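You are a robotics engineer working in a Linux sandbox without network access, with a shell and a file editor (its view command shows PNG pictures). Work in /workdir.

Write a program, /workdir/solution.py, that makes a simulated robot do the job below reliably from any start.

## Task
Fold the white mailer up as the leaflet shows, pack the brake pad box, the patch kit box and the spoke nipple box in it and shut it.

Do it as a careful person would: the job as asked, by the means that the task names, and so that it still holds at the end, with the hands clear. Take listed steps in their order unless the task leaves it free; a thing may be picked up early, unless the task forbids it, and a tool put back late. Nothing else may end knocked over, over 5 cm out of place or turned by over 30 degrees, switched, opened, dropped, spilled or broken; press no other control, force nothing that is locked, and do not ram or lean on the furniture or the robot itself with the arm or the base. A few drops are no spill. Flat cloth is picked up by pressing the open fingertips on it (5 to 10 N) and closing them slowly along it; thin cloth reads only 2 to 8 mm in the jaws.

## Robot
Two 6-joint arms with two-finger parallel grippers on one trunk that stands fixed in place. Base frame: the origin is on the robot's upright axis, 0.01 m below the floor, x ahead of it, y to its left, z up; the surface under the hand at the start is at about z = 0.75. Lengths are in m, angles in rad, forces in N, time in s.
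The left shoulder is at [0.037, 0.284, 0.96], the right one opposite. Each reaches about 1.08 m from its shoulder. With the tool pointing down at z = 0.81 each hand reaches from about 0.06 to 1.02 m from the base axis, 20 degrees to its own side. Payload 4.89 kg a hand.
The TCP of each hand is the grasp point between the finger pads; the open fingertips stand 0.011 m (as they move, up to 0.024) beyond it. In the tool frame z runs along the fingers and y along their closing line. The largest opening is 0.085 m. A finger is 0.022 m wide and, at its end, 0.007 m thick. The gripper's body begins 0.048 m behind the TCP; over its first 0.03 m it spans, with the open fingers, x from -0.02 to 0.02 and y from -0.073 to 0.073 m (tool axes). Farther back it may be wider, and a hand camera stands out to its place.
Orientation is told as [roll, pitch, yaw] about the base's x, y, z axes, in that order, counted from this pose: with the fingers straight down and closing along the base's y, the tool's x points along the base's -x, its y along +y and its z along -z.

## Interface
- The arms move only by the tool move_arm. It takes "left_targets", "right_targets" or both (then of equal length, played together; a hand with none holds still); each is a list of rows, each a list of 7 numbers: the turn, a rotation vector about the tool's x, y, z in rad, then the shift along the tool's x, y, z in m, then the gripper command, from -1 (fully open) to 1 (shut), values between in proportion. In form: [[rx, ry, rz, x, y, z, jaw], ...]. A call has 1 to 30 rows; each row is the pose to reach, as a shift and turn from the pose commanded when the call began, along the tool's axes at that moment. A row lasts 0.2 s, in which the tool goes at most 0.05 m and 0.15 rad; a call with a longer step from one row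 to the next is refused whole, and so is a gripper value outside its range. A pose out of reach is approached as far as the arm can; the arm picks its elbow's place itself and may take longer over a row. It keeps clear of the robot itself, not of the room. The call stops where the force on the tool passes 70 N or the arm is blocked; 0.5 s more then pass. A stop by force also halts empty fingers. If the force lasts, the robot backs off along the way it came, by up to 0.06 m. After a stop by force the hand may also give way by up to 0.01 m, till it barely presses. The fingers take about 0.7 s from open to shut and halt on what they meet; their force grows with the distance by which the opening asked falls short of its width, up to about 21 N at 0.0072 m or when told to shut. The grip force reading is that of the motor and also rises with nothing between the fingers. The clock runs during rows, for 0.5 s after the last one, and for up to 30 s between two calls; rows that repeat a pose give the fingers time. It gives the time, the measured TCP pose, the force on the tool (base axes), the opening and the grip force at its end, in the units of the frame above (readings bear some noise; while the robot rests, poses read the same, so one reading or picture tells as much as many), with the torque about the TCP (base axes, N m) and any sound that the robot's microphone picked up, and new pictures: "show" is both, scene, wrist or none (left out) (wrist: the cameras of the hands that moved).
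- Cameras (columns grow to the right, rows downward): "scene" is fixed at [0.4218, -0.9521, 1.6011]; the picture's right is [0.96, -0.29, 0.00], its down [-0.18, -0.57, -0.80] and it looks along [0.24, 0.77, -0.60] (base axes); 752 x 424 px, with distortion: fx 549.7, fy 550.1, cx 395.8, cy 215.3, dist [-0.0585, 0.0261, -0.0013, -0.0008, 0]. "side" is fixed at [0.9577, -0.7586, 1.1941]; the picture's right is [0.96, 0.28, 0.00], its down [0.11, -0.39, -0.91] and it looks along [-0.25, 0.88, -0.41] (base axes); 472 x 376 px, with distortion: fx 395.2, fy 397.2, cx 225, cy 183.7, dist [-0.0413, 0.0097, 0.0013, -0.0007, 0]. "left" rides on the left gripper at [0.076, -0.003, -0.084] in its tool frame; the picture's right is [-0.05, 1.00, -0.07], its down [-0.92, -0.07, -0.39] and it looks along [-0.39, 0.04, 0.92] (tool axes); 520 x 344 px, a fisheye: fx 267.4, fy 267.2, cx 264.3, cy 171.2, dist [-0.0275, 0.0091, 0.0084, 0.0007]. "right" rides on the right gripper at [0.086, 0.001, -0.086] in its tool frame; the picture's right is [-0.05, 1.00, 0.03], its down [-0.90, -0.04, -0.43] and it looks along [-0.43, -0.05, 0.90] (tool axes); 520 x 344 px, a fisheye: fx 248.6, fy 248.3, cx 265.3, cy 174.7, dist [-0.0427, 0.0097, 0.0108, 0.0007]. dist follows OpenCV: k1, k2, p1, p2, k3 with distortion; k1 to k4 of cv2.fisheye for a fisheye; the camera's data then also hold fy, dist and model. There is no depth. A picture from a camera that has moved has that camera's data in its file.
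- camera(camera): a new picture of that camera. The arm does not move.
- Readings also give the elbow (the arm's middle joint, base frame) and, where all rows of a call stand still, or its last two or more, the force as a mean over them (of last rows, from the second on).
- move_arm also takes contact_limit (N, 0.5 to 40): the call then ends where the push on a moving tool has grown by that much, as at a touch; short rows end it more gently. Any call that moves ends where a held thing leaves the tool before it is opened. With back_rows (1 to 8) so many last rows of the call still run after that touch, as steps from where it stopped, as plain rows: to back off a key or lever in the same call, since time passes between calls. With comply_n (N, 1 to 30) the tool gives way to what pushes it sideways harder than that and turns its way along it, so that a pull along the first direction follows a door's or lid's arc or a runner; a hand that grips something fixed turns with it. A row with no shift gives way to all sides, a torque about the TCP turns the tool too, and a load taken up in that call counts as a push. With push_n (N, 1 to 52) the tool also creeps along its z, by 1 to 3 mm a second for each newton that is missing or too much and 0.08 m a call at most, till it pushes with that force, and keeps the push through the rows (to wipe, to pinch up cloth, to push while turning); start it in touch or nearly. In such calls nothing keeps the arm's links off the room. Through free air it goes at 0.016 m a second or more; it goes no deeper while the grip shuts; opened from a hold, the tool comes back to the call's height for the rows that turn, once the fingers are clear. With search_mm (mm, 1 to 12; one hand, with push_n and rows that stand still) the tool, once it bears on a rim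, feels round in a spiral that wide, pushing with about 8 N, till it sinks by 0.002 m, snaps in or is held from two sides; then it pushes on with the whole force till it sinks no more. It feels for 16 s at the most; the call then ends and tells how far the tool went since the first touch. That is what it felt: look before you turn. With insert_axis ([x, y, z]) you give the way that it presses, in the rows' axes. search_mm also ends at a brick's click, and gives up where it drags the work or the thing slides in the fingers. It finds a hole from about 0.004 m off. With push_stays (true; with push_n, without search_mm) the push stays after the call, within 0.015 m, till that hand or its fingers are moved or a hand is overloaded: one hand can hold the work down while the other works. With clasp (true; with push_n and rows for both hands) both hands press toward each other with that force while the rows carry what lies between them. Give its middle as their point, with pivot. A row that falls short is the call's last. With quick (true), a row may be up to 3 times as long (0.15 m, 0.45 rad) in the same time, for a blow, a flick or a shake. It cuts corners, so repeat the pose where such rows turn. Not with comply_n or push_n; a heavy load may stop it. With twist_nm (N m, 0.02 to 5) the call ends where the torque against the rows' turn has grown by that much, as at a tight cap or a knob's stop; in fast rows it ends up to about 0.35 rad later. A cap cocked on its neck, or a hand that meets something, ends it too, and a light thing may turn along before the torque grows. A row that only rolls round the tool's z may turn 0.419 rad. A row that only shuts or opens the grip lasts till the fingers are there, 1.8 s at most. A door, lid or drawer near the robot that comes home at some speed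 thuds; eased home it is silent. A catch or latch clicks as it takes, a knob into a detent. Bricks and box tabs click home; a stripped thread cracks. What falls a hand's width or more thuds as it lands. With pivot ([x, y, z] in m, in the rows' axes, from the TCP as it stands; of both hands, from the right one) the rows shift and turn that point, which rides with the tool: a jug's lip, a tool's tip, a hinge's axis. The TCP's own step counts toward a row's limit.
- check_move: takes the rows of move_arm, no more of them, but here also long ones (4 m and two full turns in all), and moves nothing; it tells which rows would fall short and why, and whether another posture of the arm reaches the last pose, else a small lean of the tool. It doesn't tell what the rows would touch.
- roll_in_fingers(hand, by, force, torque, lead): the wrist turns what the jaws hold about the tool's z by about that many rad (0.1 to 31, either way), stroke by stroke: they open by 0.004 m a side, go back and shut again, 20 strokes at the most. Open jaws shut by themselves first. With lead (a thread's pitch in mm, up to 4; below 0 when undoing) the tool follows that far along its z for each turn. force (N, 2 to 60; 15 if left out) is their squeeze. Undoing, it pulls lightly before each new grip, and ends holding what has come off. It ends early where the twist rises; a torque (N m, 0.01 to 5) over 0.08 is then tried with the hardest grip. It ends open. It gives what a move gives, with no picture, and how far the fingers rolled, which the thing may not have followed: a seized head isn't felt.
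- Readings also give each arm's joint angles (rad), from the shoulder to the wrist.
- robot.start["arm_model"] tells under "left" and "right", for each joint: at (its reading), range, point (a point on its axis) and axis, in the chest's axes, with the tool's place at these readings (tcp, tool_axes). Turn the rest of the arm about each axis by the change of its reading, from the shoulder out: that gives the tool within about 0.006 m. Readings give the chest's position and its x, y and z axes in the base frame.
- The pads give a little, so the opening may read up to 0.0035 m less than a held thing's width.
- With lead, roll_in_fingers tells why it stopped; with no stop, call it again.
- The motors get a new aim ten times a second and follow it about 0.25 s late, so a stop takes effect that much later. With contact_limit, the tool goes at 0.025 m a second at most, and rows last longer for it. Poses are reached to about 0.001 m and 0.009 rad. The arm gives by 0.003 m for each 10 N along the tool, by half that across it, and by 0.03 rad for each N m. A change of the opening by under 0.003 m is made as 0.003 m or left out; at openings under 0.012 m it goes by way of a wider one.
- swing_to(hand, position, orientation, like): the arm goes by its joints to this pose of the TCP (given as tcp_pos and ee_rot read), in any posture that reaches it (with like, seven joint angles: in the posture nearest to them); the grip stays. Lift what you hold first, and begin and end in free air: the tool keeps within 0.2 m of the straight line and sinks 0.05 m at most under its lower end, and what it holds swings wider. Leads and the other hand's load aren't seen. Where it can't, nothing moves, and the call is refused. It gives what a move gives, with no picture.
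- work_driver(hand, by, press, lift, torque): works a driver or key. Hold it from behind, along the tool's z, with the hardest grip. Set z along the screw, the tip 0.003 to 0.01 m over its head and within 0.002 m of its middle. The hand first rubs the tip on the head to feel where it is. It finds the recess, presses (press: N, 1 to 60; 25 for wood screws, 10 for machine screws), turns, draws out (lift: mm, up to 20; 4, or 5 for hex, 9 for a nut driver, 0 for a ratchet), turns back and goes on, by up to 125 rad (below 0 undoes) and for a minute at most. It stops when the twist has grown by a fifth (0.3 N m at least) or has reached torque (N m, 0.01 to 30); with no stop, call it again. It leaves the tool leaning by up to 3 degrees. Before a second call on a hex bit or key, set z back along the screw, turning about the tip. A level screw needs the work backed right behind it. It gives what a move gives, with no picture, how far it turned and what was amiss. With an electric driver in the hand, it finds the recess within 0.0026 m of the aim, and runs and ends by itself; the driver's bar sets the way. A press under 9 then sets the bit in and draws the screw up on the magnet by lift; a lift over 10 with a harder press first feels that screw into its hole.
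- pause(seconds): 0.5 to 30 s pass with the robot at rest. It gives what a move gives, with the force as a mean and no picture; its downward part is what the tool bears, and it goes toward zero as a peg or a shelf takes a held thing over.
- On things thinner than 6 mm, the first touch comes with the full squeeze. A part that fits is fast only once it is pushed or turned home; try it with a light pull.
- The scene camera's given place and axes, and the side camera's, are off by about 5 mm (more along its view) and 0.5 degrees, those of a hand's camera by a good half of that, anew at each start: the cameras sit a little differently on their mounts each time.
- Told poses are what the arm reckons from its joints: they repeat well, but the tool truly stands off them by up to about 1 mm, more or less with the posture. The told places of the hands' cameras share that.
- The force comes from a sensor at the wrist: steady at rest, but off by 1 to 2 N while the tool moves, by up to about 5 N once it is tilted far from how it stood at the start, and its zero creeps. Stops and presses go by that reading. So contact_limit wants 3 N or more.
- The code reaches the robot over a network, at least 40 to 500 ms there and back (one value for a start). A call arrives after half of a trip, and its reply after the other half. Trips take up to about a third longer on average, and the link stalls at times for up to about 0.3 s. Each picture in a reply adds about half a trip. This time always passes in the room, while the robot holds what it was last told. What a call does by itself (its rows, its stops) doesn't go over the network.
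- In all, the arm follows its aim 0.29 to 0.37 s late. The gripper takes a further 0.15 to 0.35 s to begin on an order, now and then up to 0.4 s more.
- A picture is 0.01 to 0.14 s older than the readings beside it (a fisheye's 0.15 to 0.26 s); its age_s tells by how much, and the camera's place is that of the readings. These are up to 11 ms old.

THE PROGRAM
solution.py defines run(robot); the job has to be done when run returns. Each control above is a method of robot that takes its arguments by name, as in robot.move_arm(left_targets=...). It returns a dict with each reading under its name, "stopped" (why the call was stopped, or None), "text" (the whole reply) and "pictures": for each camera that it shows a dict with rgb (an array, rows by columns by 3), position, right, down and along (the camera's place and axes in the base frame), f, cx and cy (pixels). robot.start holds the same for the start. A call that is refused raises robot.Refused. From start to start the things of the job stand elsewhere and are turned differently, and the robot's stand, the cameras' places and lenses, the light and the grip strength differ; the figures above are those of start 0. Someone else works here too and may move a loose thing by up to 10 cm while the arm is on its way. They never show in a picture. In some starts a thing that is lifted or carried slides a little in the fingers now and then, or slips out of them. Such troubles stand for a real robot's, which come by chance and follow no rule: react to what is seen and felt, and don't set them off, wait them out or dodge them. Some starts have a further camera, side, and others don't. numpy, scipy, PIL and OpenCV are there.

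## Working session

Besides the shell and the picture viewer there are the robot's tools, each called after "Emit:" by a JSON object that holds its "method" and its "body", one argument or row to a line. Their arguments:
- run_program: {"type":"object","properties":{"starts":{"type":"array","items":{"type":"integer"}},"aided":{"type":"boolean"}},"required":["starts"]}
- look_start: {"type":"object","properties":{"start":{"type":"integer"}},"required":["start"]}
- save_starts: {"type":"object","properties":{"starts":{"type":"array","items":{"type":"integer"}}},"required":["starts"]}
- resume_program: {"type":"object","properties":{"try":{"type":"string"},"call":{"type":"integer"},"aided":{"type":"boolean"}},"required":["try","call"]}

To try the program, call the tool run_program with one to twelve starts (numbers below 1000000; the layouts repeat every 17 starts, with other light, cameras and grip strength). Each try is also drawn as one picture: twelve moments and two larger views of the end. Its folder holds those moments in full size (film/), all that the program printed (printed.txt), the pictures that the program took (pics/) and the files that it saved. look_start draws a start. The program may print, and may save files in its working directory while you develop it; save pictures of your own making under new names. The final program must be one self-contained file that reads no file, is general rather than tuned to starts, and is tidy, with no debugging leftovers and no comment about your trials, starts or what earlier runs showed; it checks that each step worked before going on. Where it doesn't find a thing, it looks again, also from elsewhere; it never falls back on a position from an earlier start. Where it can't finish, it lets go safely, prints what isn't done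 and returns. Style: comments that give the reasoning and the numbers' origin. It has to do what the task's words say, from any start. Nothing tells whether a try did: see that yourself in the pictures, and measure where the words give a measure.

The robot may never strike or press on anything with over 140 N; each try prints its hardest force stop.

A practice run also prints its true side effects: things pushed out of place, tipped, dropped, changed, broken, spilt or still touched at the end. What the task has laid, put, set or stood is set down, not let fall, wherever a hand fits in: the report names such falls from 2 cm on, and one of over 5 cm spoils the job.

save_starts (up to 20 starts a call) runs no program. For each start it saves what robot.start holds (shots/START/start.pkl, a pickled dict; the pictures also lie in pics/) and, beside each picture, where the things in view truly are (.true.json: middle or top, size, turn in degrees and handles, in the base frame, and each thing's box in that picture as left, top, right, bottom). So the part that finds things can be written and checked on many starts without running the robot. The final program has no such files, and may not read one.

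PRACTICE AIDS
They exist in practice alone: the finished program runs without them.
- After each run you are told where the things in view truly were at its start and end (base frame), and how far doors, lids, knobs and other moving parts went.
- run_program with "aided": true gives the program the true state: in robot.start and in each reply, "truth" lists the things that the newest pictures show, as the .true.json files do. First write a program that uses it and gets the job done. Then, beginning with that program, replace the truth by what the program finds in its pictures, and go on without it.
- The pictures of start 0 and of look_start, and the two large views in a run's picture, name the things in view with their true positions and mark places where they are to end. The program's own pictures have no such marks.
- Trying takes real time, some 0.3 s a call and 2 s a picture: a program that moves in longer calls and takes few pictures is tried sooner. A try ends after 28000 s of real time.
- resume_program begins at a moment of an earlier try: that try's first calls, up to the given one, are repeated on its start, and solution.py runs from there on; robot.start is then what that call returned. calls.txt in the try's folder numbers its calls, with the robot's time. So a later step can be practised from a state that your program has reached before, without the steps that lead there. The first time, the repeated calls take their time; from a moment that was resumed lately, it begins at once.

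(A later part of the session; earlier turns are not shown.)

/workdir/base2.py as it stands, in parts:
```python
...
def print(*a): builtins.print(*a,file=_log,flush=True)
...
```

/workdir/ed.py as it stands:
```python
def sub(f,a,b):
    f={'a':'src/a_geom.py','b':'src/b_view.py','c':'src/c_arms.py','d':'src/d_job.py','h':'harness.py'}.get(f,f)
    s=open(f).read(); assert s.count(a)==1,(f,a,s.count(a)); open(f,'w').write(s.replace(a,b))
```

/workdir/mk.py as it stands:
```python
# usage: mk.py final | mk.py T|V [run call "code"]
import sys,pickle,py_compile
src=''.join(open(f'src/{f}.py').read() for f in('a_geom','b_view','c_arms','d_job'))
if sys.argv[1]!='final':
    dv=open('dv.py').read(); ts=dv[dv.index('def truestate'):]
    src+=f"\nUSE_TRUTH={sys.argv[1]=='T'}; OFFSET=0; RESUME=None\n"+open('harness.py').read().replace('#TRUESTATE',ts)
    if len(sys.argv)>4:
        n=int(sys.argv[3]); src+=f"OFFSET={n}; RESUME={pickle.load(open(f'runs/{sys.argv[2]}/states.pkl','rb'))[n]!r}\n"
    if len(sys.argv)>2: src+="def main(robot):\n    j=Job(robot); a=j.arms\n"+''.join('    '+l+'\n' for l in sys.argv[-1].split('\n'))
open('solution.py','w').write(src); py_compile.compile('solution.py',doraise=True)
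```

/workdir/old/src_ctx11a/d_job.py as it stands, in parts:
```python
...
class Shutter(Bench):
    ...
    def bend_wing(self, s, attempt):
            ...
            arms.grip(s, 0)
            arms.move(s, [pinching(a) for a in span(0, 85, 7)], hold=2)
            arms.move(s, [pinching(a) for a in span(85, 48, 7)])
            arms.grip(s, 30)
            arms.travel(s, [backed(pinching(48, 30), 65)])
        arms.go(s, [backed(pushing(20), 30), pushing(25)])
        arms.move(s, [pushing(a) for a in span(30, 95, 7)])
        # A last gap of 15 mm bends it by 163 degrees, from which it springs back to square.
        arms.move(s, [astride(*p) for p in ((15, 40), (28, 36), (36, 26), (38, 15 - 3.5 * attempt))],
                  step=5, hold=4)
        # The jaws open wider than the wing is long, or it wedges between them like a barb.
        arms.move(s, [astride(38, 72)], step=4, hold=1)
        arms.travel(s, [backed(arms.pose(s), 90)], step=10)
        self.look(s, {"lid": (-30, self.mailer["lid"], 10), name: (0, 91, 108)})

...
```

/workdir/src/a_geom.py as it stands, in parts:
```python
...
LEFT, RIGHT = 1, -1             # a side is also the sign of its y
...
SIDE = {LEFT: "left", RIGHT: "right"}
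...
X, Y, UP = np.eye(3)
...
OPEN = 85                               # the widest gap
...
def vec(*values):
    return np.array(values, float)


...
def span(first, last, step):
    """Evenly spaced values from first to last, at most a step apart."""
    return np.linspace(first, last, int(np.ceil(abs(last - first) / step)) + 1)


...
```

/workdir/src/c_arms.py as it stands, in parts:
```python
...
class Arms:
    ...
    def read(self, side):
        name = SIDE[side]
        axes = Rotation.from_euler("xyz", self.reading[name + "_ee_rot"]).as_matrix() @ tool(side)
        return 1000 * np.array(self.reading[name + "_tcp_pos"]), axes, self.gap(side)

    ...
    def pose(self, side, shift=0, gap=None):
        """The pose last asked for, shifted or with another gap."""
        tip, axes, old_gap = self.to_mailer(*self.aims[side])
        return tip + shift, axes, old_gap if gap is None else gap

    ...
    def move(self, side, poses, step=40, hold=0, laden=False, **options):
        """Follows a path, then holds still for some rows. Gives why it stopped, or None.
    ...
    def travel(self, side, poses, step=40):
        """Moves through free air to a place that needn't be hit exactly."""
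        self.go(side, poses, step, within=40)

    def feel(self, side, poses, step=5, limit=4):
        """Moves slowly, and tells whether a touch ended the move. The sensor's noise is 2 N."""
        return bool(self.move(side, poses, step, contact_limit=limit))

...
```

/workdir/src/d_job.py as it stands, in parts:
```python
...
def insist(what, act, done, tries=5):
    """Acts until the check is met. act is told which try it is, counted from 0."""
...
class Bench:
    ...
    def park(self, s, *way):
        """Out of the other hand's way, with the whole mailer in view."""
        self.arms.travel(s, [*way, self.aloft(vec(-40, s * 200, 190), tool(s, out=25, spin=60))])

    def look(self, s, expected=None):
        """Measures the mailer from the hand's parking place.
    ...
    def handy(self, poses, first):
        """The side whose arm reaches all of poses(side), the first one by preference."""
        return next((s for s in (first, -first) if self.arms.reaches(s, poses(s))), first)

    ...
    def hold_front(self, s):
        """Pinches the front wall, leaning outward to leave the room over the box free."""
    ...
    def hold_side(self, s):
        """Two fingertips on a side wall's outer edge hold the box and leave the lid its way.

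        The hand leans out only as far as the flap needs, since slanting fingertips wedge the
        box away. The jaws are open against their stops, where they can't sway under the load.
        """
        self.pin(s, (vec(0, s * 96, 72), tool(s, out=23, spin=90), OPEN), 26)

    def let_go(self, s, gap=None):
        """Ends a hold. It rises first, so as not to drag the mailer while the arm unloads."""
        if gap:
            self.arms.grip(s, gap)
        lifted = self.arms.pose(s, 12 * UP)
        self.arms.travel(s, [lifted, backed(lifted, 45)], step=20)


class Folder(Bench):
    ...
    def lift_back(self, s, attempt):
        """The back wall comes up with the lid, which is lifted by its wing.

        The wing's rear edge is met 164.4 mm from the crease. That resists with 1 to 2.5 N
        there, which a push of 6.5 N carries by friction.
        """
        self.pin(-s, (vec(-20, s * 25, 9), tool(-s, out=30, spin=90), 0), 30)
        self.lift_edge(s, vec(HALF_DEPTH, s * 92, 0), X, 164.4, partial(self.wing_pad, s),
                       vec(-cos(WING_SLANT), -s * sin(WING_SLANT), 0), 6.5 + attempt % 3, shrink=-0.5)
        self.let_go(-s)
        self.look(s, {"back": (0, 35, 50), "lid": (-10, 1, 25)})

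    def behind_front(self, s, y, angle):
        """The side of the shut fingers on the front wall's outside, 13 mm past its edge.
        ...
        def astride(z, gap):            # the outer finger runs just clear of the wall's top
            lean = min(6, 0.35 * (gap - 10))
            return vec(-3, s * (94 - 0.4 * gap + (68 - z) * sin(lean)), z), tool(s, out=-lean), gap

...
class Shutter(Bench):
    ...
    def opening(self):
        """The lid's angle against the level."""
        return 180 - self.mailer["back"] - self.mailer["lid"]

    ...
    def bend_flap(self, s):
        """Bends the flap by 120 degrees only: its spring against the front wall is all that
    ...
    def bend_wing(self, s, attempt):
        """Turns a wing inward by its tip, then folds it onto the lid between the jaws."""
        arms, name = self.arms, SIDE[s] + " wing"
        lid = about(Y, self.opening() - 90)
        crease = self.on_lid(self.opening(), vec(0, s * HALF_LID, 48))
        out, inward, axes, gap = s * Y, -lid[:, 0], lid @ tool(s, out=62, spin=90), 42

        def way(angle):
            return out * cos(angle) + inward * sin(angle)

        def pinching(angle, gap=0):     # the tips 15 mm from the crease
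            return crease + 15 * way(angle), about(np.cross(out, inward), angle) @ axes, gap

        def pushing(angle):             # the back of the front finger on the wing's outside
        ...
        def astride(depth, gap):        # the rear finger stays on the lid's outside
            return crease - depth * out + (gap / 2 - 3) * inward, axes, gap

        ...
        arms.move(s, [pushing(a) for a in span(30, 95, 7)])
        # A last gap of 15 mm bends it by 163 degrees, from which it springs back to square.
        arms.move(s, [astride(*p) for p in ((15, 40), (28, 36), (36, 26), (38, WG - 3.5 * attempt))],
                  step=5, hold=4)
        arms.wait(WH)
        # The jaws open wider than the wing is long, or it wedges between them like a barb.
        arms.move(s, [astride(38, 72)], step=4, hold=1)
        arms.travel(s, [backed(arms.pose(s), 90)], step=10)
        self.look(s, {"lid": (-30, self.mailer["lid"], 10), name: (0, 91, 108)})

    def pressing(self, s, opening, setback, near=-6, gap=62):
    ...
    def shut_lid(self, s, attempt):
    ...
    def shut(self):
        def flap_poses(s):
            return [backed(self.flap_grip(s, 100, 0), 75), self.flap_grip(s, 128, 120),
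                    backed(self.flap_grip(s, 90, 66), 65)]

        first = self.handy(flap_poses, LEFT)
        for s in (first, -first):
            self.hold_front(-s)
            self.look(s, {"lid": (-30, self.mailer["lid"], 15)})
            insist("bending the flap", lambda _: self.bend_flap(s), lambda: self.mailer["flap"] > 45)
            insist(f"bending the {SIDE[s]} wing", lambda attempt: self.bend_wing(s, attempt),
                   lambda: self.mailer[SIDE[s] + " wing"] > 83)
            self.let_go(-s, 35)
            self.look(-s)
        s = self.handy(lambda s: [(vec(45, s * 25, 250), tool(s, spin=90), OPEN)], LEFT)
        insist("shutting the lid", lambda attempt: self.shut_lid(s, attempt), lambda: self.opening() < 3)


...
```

```bash
cd /workdir && cp old/src_ctx11a/d_job.py src/d_job.py && python3 - <<'EOF'
from ed import sub
sub('d','''        arms.move(s, [astride(*p) for p in ((15, 40), (28, 36), (36, 26), (38, 15 - 3.5 * attempt))],
                  step=5, hold=4)
''','''        arms.move(s, [astride(*p) for p in ((15, 40), (28, 36), (36, 26), (38, 15))],
                  step=5, hold=4 + 5 * attempt)
''')
sub('d','''        arms, name = self.arms, SIDE[s] + " wing"
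        lid = about''','''        arms, name = self.arms, SIDE[s] + " wing"
        self.hold_side(-s)      # a hand on the front wall would brush the other wing open
        self.look(s, {"lid": (-30, self.mailer["lid"], 15)})
        lid = about''')
sub('d','''        self.look(s, {"lid": (-30, self.mailer["lid"], 10), name: (0, 91, 108)})
''','''        self.let_go(-s)
        self.park(-s)
        self.look(s, {"lid": (-30, self.mailer["lid"], 10), name: (0, 91, 108)})
''')
s=open('src/d_job.py').read()
i=s.index('        first = self.handy(flap_poses, LEFT)'); k=s.index('        s = self.handy(lambda s: [(vec(45')
sub('d',s[i:k],'''        s = self.handy(flap_poses, LEFT)
        self.hold_front(-s)
        self.look(s, {"lid": (-30, self.mailer["lid"], 15)})
        insist("bending the flap", lambda _: self.bend_flap(s), lambda: self.mailer["flap"] > 45)
        self.let_go(-s, 35)
        self.look(-s)
        for s in SIDE:
            insist(f"bending the {SIDE[s]} wing", lambda attempt: self.bend_wing(s, attempt),
                   lambda: self.mailer[SIDE[s] + " wing"] > 83)
''')
EOF
W=120 ./lg 069_start779321 294 304 | cut -c1-100; W=130 ./lg 069_start58557 0 | awk '/close_lid/{f=1} f' | head -20
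```

```text
[294] travel:631 r[-38.2 -199.9 190.4] F[-0.7 1.7 -2.9] g85.1/0 
[296] hold_front:824 r[-57.4 -74.1 111.2] F[-0.2 1.8 -4.2] g39.6/0 
[297] hold_front:825 r[-57.5 -22.4 37.9] F[-0.9 2.3 -4.2] g39.6/0 
[298] hold_front:826 r[-57.4 -21.4 37.3] F[-0.8 1.5 -4.1] g2.6/40 
[299] hold_front:828 r[-55.8 -21.3 38.7] F[-0.6 1.9 -5.7] g2.6/40 brake=[3 51 13]-0/0 spoke=[3 0 13]
[300] travel:631 l[-41.8 199.4 190.4] F[1.4 1.5 1.4] g85.1/0 
 LOOK 301 shut:1506 0s q0.36 Lid=-4 d[0.2 -0.3 -0.3] ERR[-0.3 -0.5 -0.4] lfE:92/90 rT:89/93
[302] bend_flap:1398 l[74. 61.9 253.7] F[1.2 2.1 2.3] g40.3/0 
[303] bend_flap:1399 l[68.3 25.8 190.1] F[1.5 2.1 2.5] g40.3/0 
[304] bend_flap:1400 l[68.2 24.7 190.4] F[1.7 2.1 2.3] g2.6/40 
[367] close_lid:1466 l[33.7 0.3 160.1] F[-0.2 0.5 -0.4] g85.3/0 
[368] close_lid:1466 l[35.6 0.1 161.2] F[-0.5 0.7 -0.9] g85.3/0 
[369] close_lid:1467 l[-49.8 0.2 126.5] F[1.6 0.5 1.8] g85.3/1 Lid=50 lW=88 white=[1 0 2]0/0 
[370] close_lid:1469 l[-33.9 0.3 123.5] F[0.2 0.8 0.7] g54.0/0 
[371] close_lid:1471 l[-11.7 -0.2 105.9] F[-3.6 -0.3 3.5] g52.5/3 Lid=52 T=111 
[372] close_lid:1472 l[-24.5 0.3 81.8] F[-1. -0.6 1.6] g52.5/3 Lid=69 T=106 
[373] close_lid:1475 l[-29.4 -0.1 91.2] F[-0. 0.2 1.3] g62.8/1 T=104 
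[374] press_lid:1480 l[-30.9 -0.1 68.8] F[2.7 2.4 7.4] g63.3/3 Lid=91 T=88 
[376] travel:631 l[-33.4 -0.5 77.2] F[-0.3 0.8 -0.9] g62.8/0 
[377] travel:631 l[-33.2 0.3 147.3] F[-0. 1. -0.7] g62.8/0 
[378] travel:631 r[0.3 -113.4 109.9] F[0.4 -1.4 0. ] g85.3/0 
[379] travel:631 r[-39.7 -200.7 190.3] F[0.4 -2.2 -0.3] g85.3/0 
[380] travel:631 l[-40.2 199.8 189.5] F[-1.4 -0.2 -1.1] g85.3/0 
 LOOK 381 shut_lid:1496 1s q0.35 Lid=93 T=95 d[-1. 1.6 1.3] ERR[-2.2 1.8 0.8] lfE:93/90 lbE:86/90 lW:84/89 lT:89/93 lI:90/86 rT:90
```

```bash
cd /workdir && sed -n '/^def track_mailer/,/^def /p' src/b_view.py; sed -n '/^def fit_folds/,/^def /p' src/b_view.py
```

```text
def track_mailer(views, state, ranges):
    """The mailer's state from its expected one, or None if it isn't seen.

    ranges: the folds that were just worked, each with the least and greatest angle to try.
    """
    def score(guess):
        return match(views, mailer_parts(guess), 2)[0]

    def fold_by_fold(guess):
        for _, (name, ends) in product(range(2), ranges.items()):
            guess = max(({**guess, name: angle} for angle in span(*ends, 3)), key=score)
        return guess

    failed = {name: ends[0] for name, ends in ranges.items()}       # a second guess to begin from
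    spreads = {name: 6 if name in ranges else 2 for name in PANELS if name != "floor"}
    spreads.update(x=6, y=6, yaw=3)
    fits = []
    # First where it should be; then as far off as someone may have moved it.
    for reach, step, turn in ((12, 3, 4), (120, 6, 36)):
        fit = search(views, mailer_parts, state, reach, step, span(-turn, turn, step / 3))
        fit = max(fold_by_fold(fit), fold_by_fold({**fit, **failed}), key=score)
        fit = refine(views, mailer_parts, fit, spreads)
        fits.append((quality(views, mailer_parts(fit)), fit))
        if fits[-1][0] > 0.33:
            break
    grade, fit = max(fits, key=lambda pair: pair[0])
    return fit if grade > 0.22 else None


# For each carton: its hue and the band round it in degrees, its saturation out of the glare, and
# its usual length and width. Red has wood and orange cloth for neighbours, so its limits are tight.
CARTONS = {"brake pad box": (357, 24, 0.4, 82, 41),
           "patch kit box": (140, 40, 0.25, 70, 42),
           "spoke nipple box": (220, 35, 0.25, 55, 40)}
CARTON_HEIGHT = 16              # all of these sizes are first guesses, which the fit corrects


def carton_parts(state):
```

```bash
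cd /workdir && python3 - <<'EOF'
from ed import sub
sub('d','''        arms.move(s, [pressing(a, np.interp(a, (38, 85), (26, 13)), np.interp(a, (38, 70), (-9, 0)), OPEN)
                      for a in span(opening, 38, 5)])
''','''        lowering = [pressing(a, np.interp(a, (38, 85), (26, 13)), np.interp(a, (38, 70), (-9, 0)), OPEN)
                    for a in span(opening, 38, 5)]
        if arms.feel(s, lowering, limit=12):    # the lid takes 2 N, so a wing has caught on a wall
            return arms.travel(s, [arms.pose(s, 90 * UP)], step=10)
''')
sub('d','''    def pressing(self, s, opening, setback, near=-6, gap=62):''','''    def bend_wings(self):
        """A wing's rounded rear edge leads it into the tray, if it is within 10 degrees of square."""
        for s in SIDE:
            name = SIDE[s] + " wing"
            self.look(s, {name: (0, self.mailer[name], 108)})
            insist("bending the " + name, partial(self.bend_wing, s), lambda: self.mailer[name] > 83)

    def pressing(self, s, opening, setback, near=-6, gap=62):''')
sub('d','''        self.look(-s)
        for s in SIDE:
            insist(f"bending the {SIDE[s]} wing", lambda attempt: self.bend_wing(s, attempt),
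                   lambda: self.mailer[SIDE[s] + " wing"] > 83)
''','''        self.park(-s)
        self.bend_wings()
''')
sub('d','''    def shut_lid(self, s, attempt):
''','''    def shut_lid(self, s, attempt):
        if attempt and self.opening() > 75:     # it has sprung wide open again
            self.bend_wings()
''')
EOF
sed -n '/def shut_lid/,/^class Job/p' src/d_job.py
cat > xw.txt <<'EOF'
orig=j.bend_wings
def once():
    orig(); j.bend_wings=orig
    for _ in range(2): j.hold_front(1); j.let_go(1,45); j.look(1)
j.bend_wings=once
j.shut()
EOF
python3 mk.py V 069_start779321 294 "$(cat xw.txt)"
```

```text
    def shut_lid(self, s, attempt):
        if attempt and self.opening() > 75:     # it has sprung wide open again
            self.bend_wings()
        self.hold_side(-s)
        opening = self.opening()
        if opening > 30:
            self.close_lid(s)
        else:                           # the flap is inside already
            start = self.pressing(s, opening + 8, 12)
            self.arms.go(s, [backed(start, 70), start])
            self.press_lid(s, opening + 8, 12, 8 + 4 * attempt)
        self.let_go(-s)
        self.park(-s)
        self.look(s, {"lid": (-6, 90, 93), "flap": (5, 88, 110)})

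    def shut(self):
        def flap_poses(s):
            return [backed(self.flap_grip(s, 100, 0), 75), self.flap_grip(s, 128, 120),
                    backed(self.flap_grip(s, 90, 66), 65)]

        s = self.handy(flap_poses, LEFT)
        self.hold_front(-s)
        self.look(s, {"lid": (-30, self.mailer["lid"], 15)})
        insist("bending the flap", lambda _: self.bend_flap(s), lambda: self.mailer["flap"] > 45)
        self.let_go(-s, 35)
        self.park(-s)
        self.bend_wings()
        s = self.handy(lambda s: [(vec(45, s * 25, 250), tool(s, spin=90), OPEN)], LEFT)
        insist("shutting the lid", lambda attempt: self.shut_lid(s, attempt), lambda: self.opening() < 3)


class Job(Folder, Packer, Shutter):
```

Emit:
{"method": "resume_program", "body": {
  "try": "069_start779321",
  "call": 294,
  "aided": true
}}

```text
start 779321: the program ran to its end; ended at 901 s after 100 calls; force stops 0; side effects: none; picture: runs/077_start779321/film.png
truly, at the start (base frame, m): white mailer middle [0.395, -0.101, 0.744], turned -58.0 degrees; brake pad box middle [0.42, 0.211, 0.75], turned -86.0 degrees; white mailer inside top [0.398, -0.099, 0.745], turned -58.0 degrees; patch kit box middle [0.381, -0.386, 0.751], turned -85.0 degrees; spoke nipple box middle [0.473, -0.386, 0.75], turned -131.0 degrees; white mailer lid middle [0.544, -0.008, 0.744], turned to -0.0 degrees (shut 90.0, open 0.0); white mailer tuck flap middle [0.615, 0.037, 0.744], turned to -0.0 degrees (shut 90.0, open 0.0); white mailer left lid wing middle [0.488, 0.082, 0.744], turned to 0.0 degrees (shut 90.0, open 0.0); white mailer back wall middle [0.47, -0.054, 0.744], turned to -0.0 degrees (shut 90.0, open 0.0); white mailer right lid wing middle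 [0.601, -0.098, 0.744], turned to 0.0 degrees (shut 90.0, open 0.0); white mailer left back ear middle [0.408, 0.043, 0.744], turned to 0.0 degrees (shut 90.0, open 0.0); white mailer right back ear middle [0.53, -0.152, 0.744], turned to 0.0 degrees (shut 90.0, open 0.0); white mailer right inner wall middle [0.499, -0.268, 0.744], turned to 0.0 degrees (shut 90.0, open 0.0); white mailer right wall top middle [0.48, -0.238, 0.744], turned to 0.0 degrees (shut 90.0, open 0.0); mailer leaflet middle [0.826, -0.138, 0.875], turned -98.0 degrees; white mailer left outer wall middle [0.328, 0.006, 0.744], turned to -0.0 degrees (shut 90.0, open 0.0)
truly, at the end (base frame, m): white mailer middle [0.525, -0.083, 0.744], turned -89.0 degrees; brake pad box middle [0.526, -0.032, 0.753], turned 1.0 degrees; white mailer inside top [0.529, -0.083, 0.745], turned -89.0 degrees; patch kit box middle [0.53, -0.137, 0.754], turned -179.0 degrees; spoke nipple box middle [0.527, -0.082, 0.753], turned -179.0 degrees; white mailer left wall top middle [0.523, 0.007, 0.809], turned to 93.0 degrees (shut 90.0, open 0.0); white mailer right wall top middle [0.527, -0.173, 0.809], turned to 93.0 degrees (shut 90.0, open 0.0); white mailer right front ear middle [0.495, -0.174, 0.775], turned to 89.5 degrees (shut 90.0, open 0.0); white mailer left front ear middle [0.491, 0.007, 0.775], turned to 89.5 degrees (shut 90.0, open 0.0); white mailer left outer wall middle [0.523, 0.011, 0.777], turned to 89.6 degrees (shut 90.0, open 0.0); white mailer right outer wall middle [0.527, -0.176, 0.777], turned to 89.6 degrees (shut 90.0, open 0.0); white mailer left lid wing middle [0.524, 0.0, 0.783], turned to 89.1 degrees (shut 90.0, open 0.0); white mailer right lid wing middle [0.528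, -0.165, 0.783], turned to 89.1 degrees (shut 90.0, open 0.0); white mailer left inner wall middle [0.523, 0.004, 0.777], turned to 86.4 degrees (shut 90.0, open 0.0); white mailer right inner wall middle [0.527, -0.169, 0.777], turned to 86.4 degrees (shut 90.0, open 0.0); white mailer left back ear middle [0.554, 0.008, 0.775], turned to 89.5 degrees (shut 90.0, open 0.0)
truly, parts that move: white mailer lid turns from 90 (shut) to 0 (open) degrees: -0 at the start, -57.4 to 91.2 on the way, 91.2 at the end; white mailer tuck flap turns from 90 (shut) to 0 (open) degrees: -0 at the start, -0.8 to 118.5 on the way, 88.4 at the end; white mailer left lid wing turns from 90 (shut) to 0 (open) degrees: 0 at the start, -0.4 to 164.8 on the way, 89.1 at the end; white mailer back wall turns from 90 (shut) to 0 (open) degrees: -0 at the start, -0 to 92.4 on the way, 91.1 at the end; white mailer right lid wing turns from 90 (shut) to 0 (open) degrees: 0 at the start, -3.1 to 163.9 on the way, 89.1 at the end; white mailer left back ear turns from 90 (shut) to 0 (open) degrees: 0 at the start, -27.8 to 156.2 on the way, 89.5 at the end; white mailer right back ear turns from 90 (shut) to 0 (open) degrees: 0 at the start, -27.8 to 157.5 on the way, 89.5 at the end; white mailer right inner wall turns from 90 (shut) to 0 (open) degrees: 0 at the start, 0 to 109 on the way, 86.4 at the end
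```

```bash
cd /workdir && W=125 ./lg 077_start779321 310 | grep -v -E "travel:[0-9]+ [lr]\[[^=]*$" | sed -E 's/(brake|patch|spoke)=[^ ]+ [^ ]+ [^ ]+//g'
```

```text
[311] let_go:849 r[-56.7 -22. 38.9] F[-0.6 2. -4.6] g34.7/0 
[313] travel:631 r[-37.6 -200.6 189.6] F[-0.6 2. -3.5] g85.1/0 lO=90 
 LOOK 315 bend_wings:1467 1s q0.35 lW=2 d[-0.5 0.2 -0.2] ERR[-0.4 -0. -0.2] lfE:92/90 rT:87/93 rI:84/86
[316] pin:823 r[-0.4 -96. 132.3] F[-0.2 1.6 -2.9] g85.1/0 
[317] pin:824 r[0.2 -96.2 71.2] F[-0.4 1.7 -2.4] g85.1/0 Lid=-10 rW=-2 white=[3 -1 2]3/0  
[318] pin:825 r[-0.3 -96.2 68. ] F[-6.7 3.1 24. ] g85.5/2 
 LOOK 320 bend_wing:1425 1s q0.32 Lid=-10 d[3.1 -2. 2.6] ERR[-0.8 -0.3 -0.1] rT:86/93 rI:83/86
[322] bend_wing:1445 l[66.1 96.3 113.1] F[0.8 2.3 3.2] g39.6/0 lbE=90 
[323] bend_wing:1446 l[66.4 96.3 113.3] F[1.2 0.9 3.4] g2.6/40 
[324] bend_wing:1447 l[52.2 84.7 118. ] F[-0.9 0.1 -3.6] g3.3/40 lW=84  
[325] bend_wing:1448 l[55.2 93. 117. ] F[0.7 3.1 0.6] g2.6/40 lW=47  
[326] bend_wing:1449 l[55.3 92.3 116. ] F[-0.7 -0.3 -0.5] g30.0/0 lW=42  
[328] bend_wing:1451 l[78.1 125.8 111.5] F[1.5 2.5 3.4] g41.6/0 
[329] bend_wing:1452 l[52.3 85. 116.9] F[1.9 4.3 3.8] g41.9/0 lW=97 
[330] bend_wing:1454 l[61.4 44. 114.9] F[0.4 2.6 4.2] g15.2/1 lW=165 
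[331] bend_wing:1457 l[33.9 44.2 120.3] F[1.8 2.1 3.3] g71.9/0 lW=89 
 LOOK 336 bend_wing:1461 1s q0.38 Lid=-9 lW=87 d[0.7 0.7 1. ] ERR[-0.7 0.1 -0.2] lfE:92/90 rT:86/93 rI:83/86
 LOOK 338 bend_wings:1467 2s q0.30 rW=2 d[1.3 -1. -0.1] ERR[0.6 -0.8 -0.3] lfE:92/90 rW:2/-1 rT:86/93 rI:83/86
[339] pin:823 l[-0.6 95. 130.7] F[1.2 1.8 1.2] g83.2/0 
[340] pin:824 l[0.5 96. 71.7] F[1.4 1.3 1.8] g83.2/0 
[341] pin:825 l[0.4 95. 67.9] F[-0.9 1.9 24.2] g85.5/11 
 LOOK 343 bend_wing:1425 1s q0.29 Lid=-7 d[0.3 0.4 -0. ] ERR[0.6 -0.1 -0. ] lfE:92/90 rW:1/-1
[345] bend_wing:1445 r[62.3 -97.8 113.9] F[-1.7 1.6 -7.5] g39.9/0 
[346] bend_wing:1445 r[64. -97.4 113.7] F[-2. 1.5 -7.3] g39.9/0 
[347] bend_wing:1446 r[63.4 -96.6 113.7] F[-3.3 4.2 -7.5] g2.6/40 rW=0 
[348] bend_wing:1447 r[49. -83.9 117.3] F[-0.3 -2.2 3.5] g2.6/40 Lid=-8 rW=85 white=[0 0 2]0/0  
[349] bend_wing:1448 r[52.4 -92.5 116.7] F[0.1 -0.6 -1.4] g2.6/40 rW=48 
[350] bend_wing:1449 r[52.3 -92.1 115.6] F[-1. 2. -1.9] g30.0/0 rW=43 
[352] bend_wing:1451 r[75. -126.8 113.2] F[-1.7 1.8 -7.5] g42.9/0 
[353] bend_wing:1452 r[49.6 -85.2 116. ] F[-2.1 0.2 -7.4] g42.9/0 rW=94  
[354] bend_wing:1454 r[58.9 -43.9 114.5] F[-2.8 0.9 -8. ] g14.9/0 Lid=-10 rW=164 
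[355] bend_wing:1457 r[31.3 -43.9 118.7] F[-1.3 2. -7.3] g72.9/0 Lid=-7 rW=89   
 LOOK 360 bend_wing:1461 2s q0.31 Lid=-8 rW=88 d[0.6 -0.1 -0.5] ERR[0.6 -0.1 -0.2] lfE:92/90 rT:85/93 rI:83/86
[361] hold_front:832 l[-57. 73. 112.] F[1.2 2.2 2.2] g39.9/0 
[362] hold_front:833 l[-56.7 22.6 37.4] F[1. 2.2 2.5] g39.9/0 white=[1 1 2]-1/0   
[363] hold_front:834 l[-56.3 23. 37.5] F[0.6 1.9 1.9] g2.6/40 white=[-1 2 2]-0/0   spo
[364] hold_front:836 l[-55.7 22.2 39.1] F[1. 2.1 1.4] g2.6/40 
[365] let_go:849 l[-56. 21.8 40.2] F[1.3 2.1 2. ] g44.9/0 white=[0 0 2]1/0   
[366] travel:631 l[-55.3 48.2 88.9] F[0.9 1.3 1.9] g44.9/0 lW=86  
 LOOK 368 once:1668 0s q0.36 d[0.7 0.9 -0.5] ERR[-0.7 0.2 -0.1] lfE:92/90 rT:85/93 rI:82/86
[369] hold_front:832 l[-57. 73.6 111.7] F[1.2 2.7 2.1] g40.3/0 
[370] hold_front:833 l[-56.9 22.3 38.3] F[0.8 1.7 2.2] g40.3/0 white=[2 0 2]0/0 
[371] hold_front:834 l[-56.2 21.7 37.5] F[0.5 2.2 2.4] g2.6/40 
[372] hold_front:836 l[-56.4 21.9 39.2] F[1.3 1.8 0.8] g2.6/40 white=[0 0 3]0/1  
[373] let_go:849 l[-56.4 21.9 39.6] F[1.4 2.1 2.4] g44.9/0 
[374] travel:631 l[-55.9 47.8 88. ] F[0.9 1.4 1.7] g44.9/0 lW=84 white=[2 0 2]-1/0  
 LOOK 376 once:1668 0s q0.35 d[0.9 -0.2 -0.7] ERR[-0.8 -0.1 -0.1] lfE:92/90 lW:86/84 rT:85/93 rI:82/86
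[378] pin:823 r[-0.5 -95.1 131.2] F[-0.7 1.4 -2.3] g85.1/0 
[379] pin:824 r[0.5 -96.2 72.4] F[0.2 1.7 -2.7] g85.1/0 
[380] pin:825 r[0.7 -96. 67.2] F[-5.9 1.4 24.9] g85.5/1 
[381] close_lid:1490 l[37.9 0.3 160.9] F[0.7 -0.1 0.7] g85.1/0 
[382] close_lid:1493 l[-49. -0.3 126.5] F[1.2 0.1 3.9] g85.5/2 B=91 Lid=50 lW=88 
[383] close_lid:1495 l[-32.6 -0. 123.5] F[0.5 -0. 3.1] g53.1/0 
[384] close_lid:1497 l[-10.6 -0.1 105.1] F[-2.3 1.6 3.7] g52.1/2 Lid=52 T=114 
[385] close_lid:1498 l[-23. -0.3 81.3] F[-2.8 -1.1 0.7] g52.1/1 Lid=71 T=106  
[386] close_lid:1501 l[-27.6 -0.8 91.1] F[2.3 0.2 2.8] g62.4/2 Lid=69 T=104 
[387] press_lid:1506 l[-31.5 -1. 70. ] F[0. 0. 3.7] g62.0/0 Lid=91 T=88 TOUCH
 LOOK 394 shut_lid:1524 1s q0.38 Lid=92 T=89 d[0.6 0.3 0. ] ERR[-0.2 0.4 -0.1] lfE:92/90 lW:86/89 rT:85/93 rI:82/86
```

```bash
cd /workdir && python3 - <<'EOF'
from ed import sub
sub('d','''        self.hold_side(-s)      # a hand on the front wall would brush the other wing open
''','''        # The other wing is in the way at the side while flat, and at the front once it is bent.
        by_front = self.mailer[SIDE[-s] + " wing"] < 60
        (self.hold_front if by_front else self.hold_side)(-s)
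''')
sub('d','''        self.let_go(-s)
        self.park(-s)
        self.look(s, {"lid": (-30, self.mailer["lid"], 10), name''','''        self.let_go(-s, 35 if by_front else None)
        self.park(-s)
        self.look(s, {"lid": (-30, self.mailer["lid"], 10), name''')
EOF
grep -c "shove" runs/069_*/log.txt; cp -r src old/src_ctx11b; python3 mk.py V; python3 - <<'EOF'
import random
random.seed(11); print([ (n,n%17) for n in random.sample(range(100,1000000),8)])
EOF
```

```text
runs/069_start123770/log.txt:0
runs/069_start20/log.txt:0
runs/069_start202954/log.txt:0
runs/069_start27/log.txt:0
runs/069_start31/log.txt:0
runs/069_start382480/log.txt:0
runs/069_start400941/log.txt:0
runs/069_start58557/log.txt:0
runs/069_start691173/log.txt:0
runs/069_start779321/log.txt:0
runs/069_start909846/log.txt:0
runs/069_start91285/log.txt:0
[(474454, 1), (907896, 11), (587063, 2), (898585, 16), (969205, 1), (819266, 2), (488369, 10), (473880, 5)]
```

Emit:
{"method": "run_program", "body": {
  "starts": [400941,202954,474454,907896,587063,898585,488369,473880,170006,340014,510009,680012],
  "aided": true
}}

```text
start 400941: the program ran to its end; ended at 1089 s after 450 calls; force stops 0; side effects: none; picture: runs/078_start400941/film.png
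truly, at the start (base frame, m): white mailer middle [0.432, 0.057, 0.732], turned -105.0 degrees; brake pad box middle [0.389, 0.396, 0.739], turned -99.0 degrees; white mailer inside top [0.436, 0.056, 0.733], turned -105.0 degrees; patch kit box middle [0.492, -0.264, 0.738], turned -90.0 degrees; spoke nipple box middle [0.619, -0.265, 0.739], turned -56.0 degrees; white mailer left inner wall middle [0.483, 0.248, 0.732], turned to 0.0 degrees (shut 90.0, open 0.0); white mailer left wall top middle [0.474, 0.214, 0.732], turned to 0.0 degrees (shut 90.0, open 0.0); white mailer left back ear middle [0.546, 0.146, 0.732], turned to 0.0 degrees (shut 90.0, open 0.0); white mailer left outer wall middle [0.465, 0.179, 0.732], turned to -0.0 degrees (shut 90.0, open 0.0); white mailer left lid wing middle [0.63, 0.115, 0.732], turned to 0.0 degrees (shut 90.0, open 0.0); white mailer left front ear middle [0.377, 0.191, 0.732], turned to -0.0 degrees (shut 90.0, open 0.0); white mailer back wall middle [0.519, 0.034, 0.732], turned to -0.0 degrees (shut 90.0, open 0.0); white mailer right lid wing middle [0.576, -0.09, 0.732], turned to 0.0 degrees (shut 90.0, open 0.0); mailer leaflet middle [0.867, 0.135, 0.863], turned -101.0 degrees; white mailer lid middle [0.603, 0.012, 0.732], turned to -0.0 degrees (shut 90.0, open 0.0); white mailer front wall middle [0.347, 0.08, 0.732], turned to 0.0 degrees (shut 90.0, open 0.0)
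truly, at the end (base frame, m): white mailer middle [0.519, 0.034, 0.732], turned -89.0 degrees; brake pad box middle [0.521, 0.086, 0.742], turned 0.0 degrees; white mailer inside top [0.523, 0.034, 0.733], turned -89.0 degrees; patch kit box middle [0.524, -0.022, 0.741], turned -179.0 degrees; spoke nipple box middle [0.521, 0.033, 0.742], turned 1.0 degrees; white mailer left wall top middle [0.517, 0.124, 0.797], turned to 92.6 degrees (shut 90.0, open 0.0); white mailer right wall top middle [0.52, -0.056, 0.796], turned to 93.9 degrees (shut 90.0, open 0.0); white mailer right front ear middle [0.488, -0.056, 0.763], turned to 89.5 degrees (shut 90.0, open 0.0); white mailer left front ear middle [0.485, 0.124, 0.763], turned to 89.5 degrees (shut 90.0, open 0.0); white mailer left outer wall middle [0.517, 0.128, 0.764], turned to 89.6 degrees (shut 90.0, open 0.0); white mailer right outer wall middle [0.52, -0.059, 0.764], turned to 89.6 degrees (shut 90.0, open 0.0); white mailer left lid wing middle [0.518, 0.116, 0.77], turned to 90.0 degrees (shut 90.0, open 0.0); white mailer right lid wing middle [0.521, -0.048, 0.77], turned to 90.0 degrees (shut 90.0, open 0.0); white mailer left inner wall middle [0.517, 0.121, 0.764], turned to 86.8 degrees (shut 90.0, open 0.0); white mailer right inner wall middle [0.52, -0.052, 0.764], turned to 85.5 degrees (shut 90.0, open 0.0); white mailer left back ear middle [0.548, 0.125, 0.762], turned to 89.5 degrees (shut 90.0, open 0.0)
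truly, parts that move: white mailer left inner wall turns from 90 (shut) to 0 (open) degrees: 0 at the start, 0 to 101.5 on the way, 86.8 at the end; white mailer left wall top turns from 90 (shut) to 0 (open) degrees: 0 at the start, 0 to 98.8 on the way, 92.6 at the end; white mailer left back ear turns from 90 (shut) to 0 (open) degrees: 0 at the start, -28.4 to 155.7 on the way, 89.5 at the end; white mailer left outer wall turns from 90 (shut) to 0 (open) degrees: -0 at the start, -0 to 90.1 on the way, 89.6 at the end; white mailer left lid wing turns from 90 (shut) to 0 (open) degrees: 0 at the start, -0.2 to 166.4 on the way, 90 at the end; white mailer left front ear turns from 90 (shut) to 0 (open) degrees: -0 at the start, -22.1 to 161.1 on the way, 89.5 at the end; white mailer back wall turns from 90 (shut) to 0 (open) degrees: -0 at the start, -0 to 92.4 on the way, 91.1 at the end; white mailer right lid wing turns from 90 (shut) to 0 (open) degrees: 0 at the start, -0.3 to 164.9 on the way, 90 at the end
The mailer is folded, packed and shut.

start 202954: the program ran to its end; ended at 922 s after 461 calls; force stops 0; side effects: none; picture: runs/078_start202954/film.png
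truly, at the start (base frame, m): white mailer middle [0.704, 0.06, 0.744], turned -99.0 degrees; brake pad box middle [0.871, 0.329, 0.751], turned -3.0 degrees; white mailer inside top [0.708, 0.059, 0.745], turned -99.0 degrees; patch kit box middle [0.562, -0.2, 0.75], turned -128.0 degrees; spoke nipple box middle [0.661, -0.278, 0.751], turned -135.0 degrees; white mailer left front ear middle [0.634, 0.187, 0.744], turned to -0.0 degrees (shut 90.0, open 0.0); white mailer left inner wall middle [0.733, 0.255, 0.744], turned to 0.0 degrees (shut 90.0, open 0.0); white mailer left wall top middle [0.728, 0.22, 0.744], turned to 0.0 degrees (shut 90.0, open 0.0); white mailer left outer wall middle [0.723, 0.185, 0.744], turned to -0.0 degrees (shut 90.0, open 0.0); white mailer right inner wall middle [0.675, -0.135, 0.744], turned to 0.0 degrees (shut 90.0, open 0.0); white mailer front wall middle [0.616, 0.073, 0.744], turned to 0.0 degrees (shut 90.0, open 0.0); white mailer right wall top middle [0.68, -0.1, 0.744], turned to 0.0 degrees (shut 90.0, open 0.0); white mailer left back ear middle [0.808, 0.161, 0.744], turned to 0.0 degrees (shut 90.0, open 0.0); white mailer right front ear middle [0.6, -0.041, 0.744], turned to -0.0 degrees (shut 90.0, open 0.0); white mailer right outer wall middle [0.685, -0.065, 0.744], turned to -0.0 degrees (shut 90.0, open 0.0); white mailer right back ear middle [0.774, -0.067, 0.744], turned to 0.0 degrees (shut 90.0, open 0.0)
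truly, at the end (base frame, m): white mailer middle [0.709, 0.023, 0.744], turned -89.0 degrees; brake pad box middle [0.712, 0.075, 0.754], turned 1.0 degrees; white mailer inside top [0.713, 0.023, 0.745], turned -89.0 degrees; patch kit box middle [0.714, -0.031, 0.753], turned -179.0 degrees; spoke nipple box middle [0.713, 0.023, 0.754], turned -179.0 degrees; white mailer left wall top middle [0.707, 0.114, 0.809], turned to 92.0 degrees (shut 90.0, open 0.0); white mailer right wall top middle [0.711, -0.067, 0.809], turned to 92.8 degrees (shut 90.0, open 0.0); white mailer left front ear middle [0.676, 0.113, 0.775], turned to 89.5 degrees (shut 90.0, open 0.0); white mailer left outer wall middle [0.707, 0.117, 0.777], turned to 89.6 degrees (shut 90.0, open 0.0); white mailer right front ear middle [0.679, -0.067, 0.775], turned to 89.5 degrees (shut 90.0, open 0.0); white mailer left lid wing middle [0.709, 0.106, 0.783], turned to 89.1 degrees (shut 90.0, open 0.0); white mailer right outer wall middle [0.711, -0.07, 0.777], turned to 89.6 degrees (shut 90.0, open 0.0); white mailer right lid wing middle [0.712, -0.059, 0.783], turned to 89.1 degrees (shut 90.0, open 0.0); white mailer left inner wall middle [0.707, 0.11, 0.777], turned to 87.3 degrees (shut 90.0, open 0.0); white mailer right inner wall middle [0.711, -0.063, 0.777], turned to 86.6 degrees (shut 90.0, open 0.0); white mailer left back ear middle [0.738, 0.114, 0.775], turned to 89.5 degrees (shut 90.0, open 0.0)
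truly, parts that move: white mailer left front ear turns from 90 (shut) to 0 (open) degrees: -0 at the start, -25.9 to 161.8 on the way, 89.5 at the end; white mailer left inner wall turns from 90 (shut) to 0 (open) degrees: 0 at the start, 0 to 109.6 on the way, 87.3 at the end; white mailer left wall top turns from 90 (shut) to 0 (open) degrees: 0 at the start, 0 to 99.2 on the way, 92 at the end; white mailer left outer wall turns from 90 (shut) to 0 (open) degrees: -0 at the start, -0 to 90.4 on the way, 89.6 at the end; white mailer right inner wall turns from 90 (shut) to 0 (open) degrees: 0 at the start, 0 to 109 on the way, 86.6 at the end; white mailer front wall turns from 90 (shut) to 0 (open) degrees: 0 at the start, 0 to 147.3 on the way, 89.3 at the end; white mailer right wall top turns from 90 (shut) to 0 (open) degrees: 0 at the start, -0.7 to 99.2 on the way, 92.8 at the end; white mailer left back ear turns from 90 (shut) to 0 (open) degrees: 0 at the start, -27.8 to 155 on the way, 89.5 at the end
The mailer is folded, packed and shut.

start 474454: the program ran to its end; ended at 964 s after 504 calls; force stops 0; side effects: none; picture: runs/078_start474454/film.png
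truly, at the start (base frame, m): white mailer middle [0.626, 0.003, 0.736], turned -104.0 degrees; brake pad box middle [0.707, 0.321, 0.742], turned 83.0 degrees; white mailer inside top [0.63, 0.002, 0.737], turned -104.0 degrees; patch kit box middle [0.574, -0.282, 0.743], turned -117.0 degrees; spoke nipple box middle [0.653, -0.294, 0.743], turned -92.0 degrees; white mailer left front ear middle [0.568, 0.136, 0.736], turned to -0.0 degrees (shut 90.0, open 0.0); white mailer left outer wall middle [0.656, 0.125, 0.736], turned to -0.0 degrees (shut 90.0, open 0.0); white mailer front wall middle [0.54, 0.024, 0.736], turned to 0.0 degrees (shut 90.0, open 0.0); white mailer left wall top middle [0.665, 0.16, 0.736], turned to 0.0 degrees (shut 90.0, open 0.0); white mailer left inner wall middle [0.673, 0.194, 0.736], turned to 0.0 degrees (shut 90.0, open 0.0); white mailer right inner wall middle [0.579, -0.188, 0.736], turned to 0.0 degrees (shut 90.0, open 0.0); white mailer right wall top middle [0.587, -0.154, 0.736], turned to 0.0 degrees (shut 90.0, open 0.0); white mailer left back ear middle [0.738, 0.094, 0.736], turned to 0.0 degrees (shut 90.0, open 0.0); white mailer right back ear middle [0.683, -0.13, 0.736], turned to 0.0 degrees (shut 90.0, open 0.0); white mailer right lid wing middle [0.772, -0.142, 0.736], turned to 0.0 degrees (shut 90.0, open 0.0); white mailer right outer wall middle [0.596, -0.119, 0.736], turned to -0.0 degrees (shut 90.0, open 0.0)
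truly, at the end (base frame, m): white mailer middle [0.633, 0.009, 0.736], turned -88.0 degrees; brake pad box middle [0.634, 0.061, 0.745], turned -178.0 degrees; white mailer inside top [0.637, 0.009, 0.737], turned -88.0 degrees; patch kit box middle [0.638, -0.044, 0.746], turned -179.0 degrees; spoke nipple box middle [0.638, 0.009, 0.746], turned -178.0 degrees; white mailer left wall top middle [0.63, 0.099, 0.801], turned to 93.1 degrees (shut 90.0, open 0.0); white mailer right wall top middle [0.636, -0.081, 0.801], turned to 93.0 degrees (shut 90.0, open 0.0); white mailer right front ear middle [0.605, -0.082, 0.767], turned to 89.5 degrees (shut 90.0, open 0.0); white mailer left outer wall middle [0.63, 0.103, 0.769], turned to 89.6 degrees (shut 90.0, open 0.0); white mailer left front ear middle [0.599, 0.098, 0.767], turned to 89.5 degrees (shut 90.0, open 0.0); white mailer right outer wall middle [0.637, -0.084, 0.769], turned to 89.6 degrees (shut 90.0, open 0.0); white mailer left lid wing middle [0.632, 0.091, 0.775], turned to 89.1 degrees (shut 90.0, open 0.0); white mailer right lid wing middle [0.638, -0.073, 0.775], turned to 89.1 degrees (shut 90.0, open 0.0); white mailer left inner wall middle [0.63, 0.095, 0.769], turned to 86.3 degrees (shut 90.0, open 0.0); white mailer right inner wall middle [0.636, -0.077, 0.769], turned to 86.4 degrees (shut 90.0, open 0.0); white mailer left back ear middle [0.661, 0.1, 0.767], turned to 89.5 degrees (shut 90.0, open 0.0)
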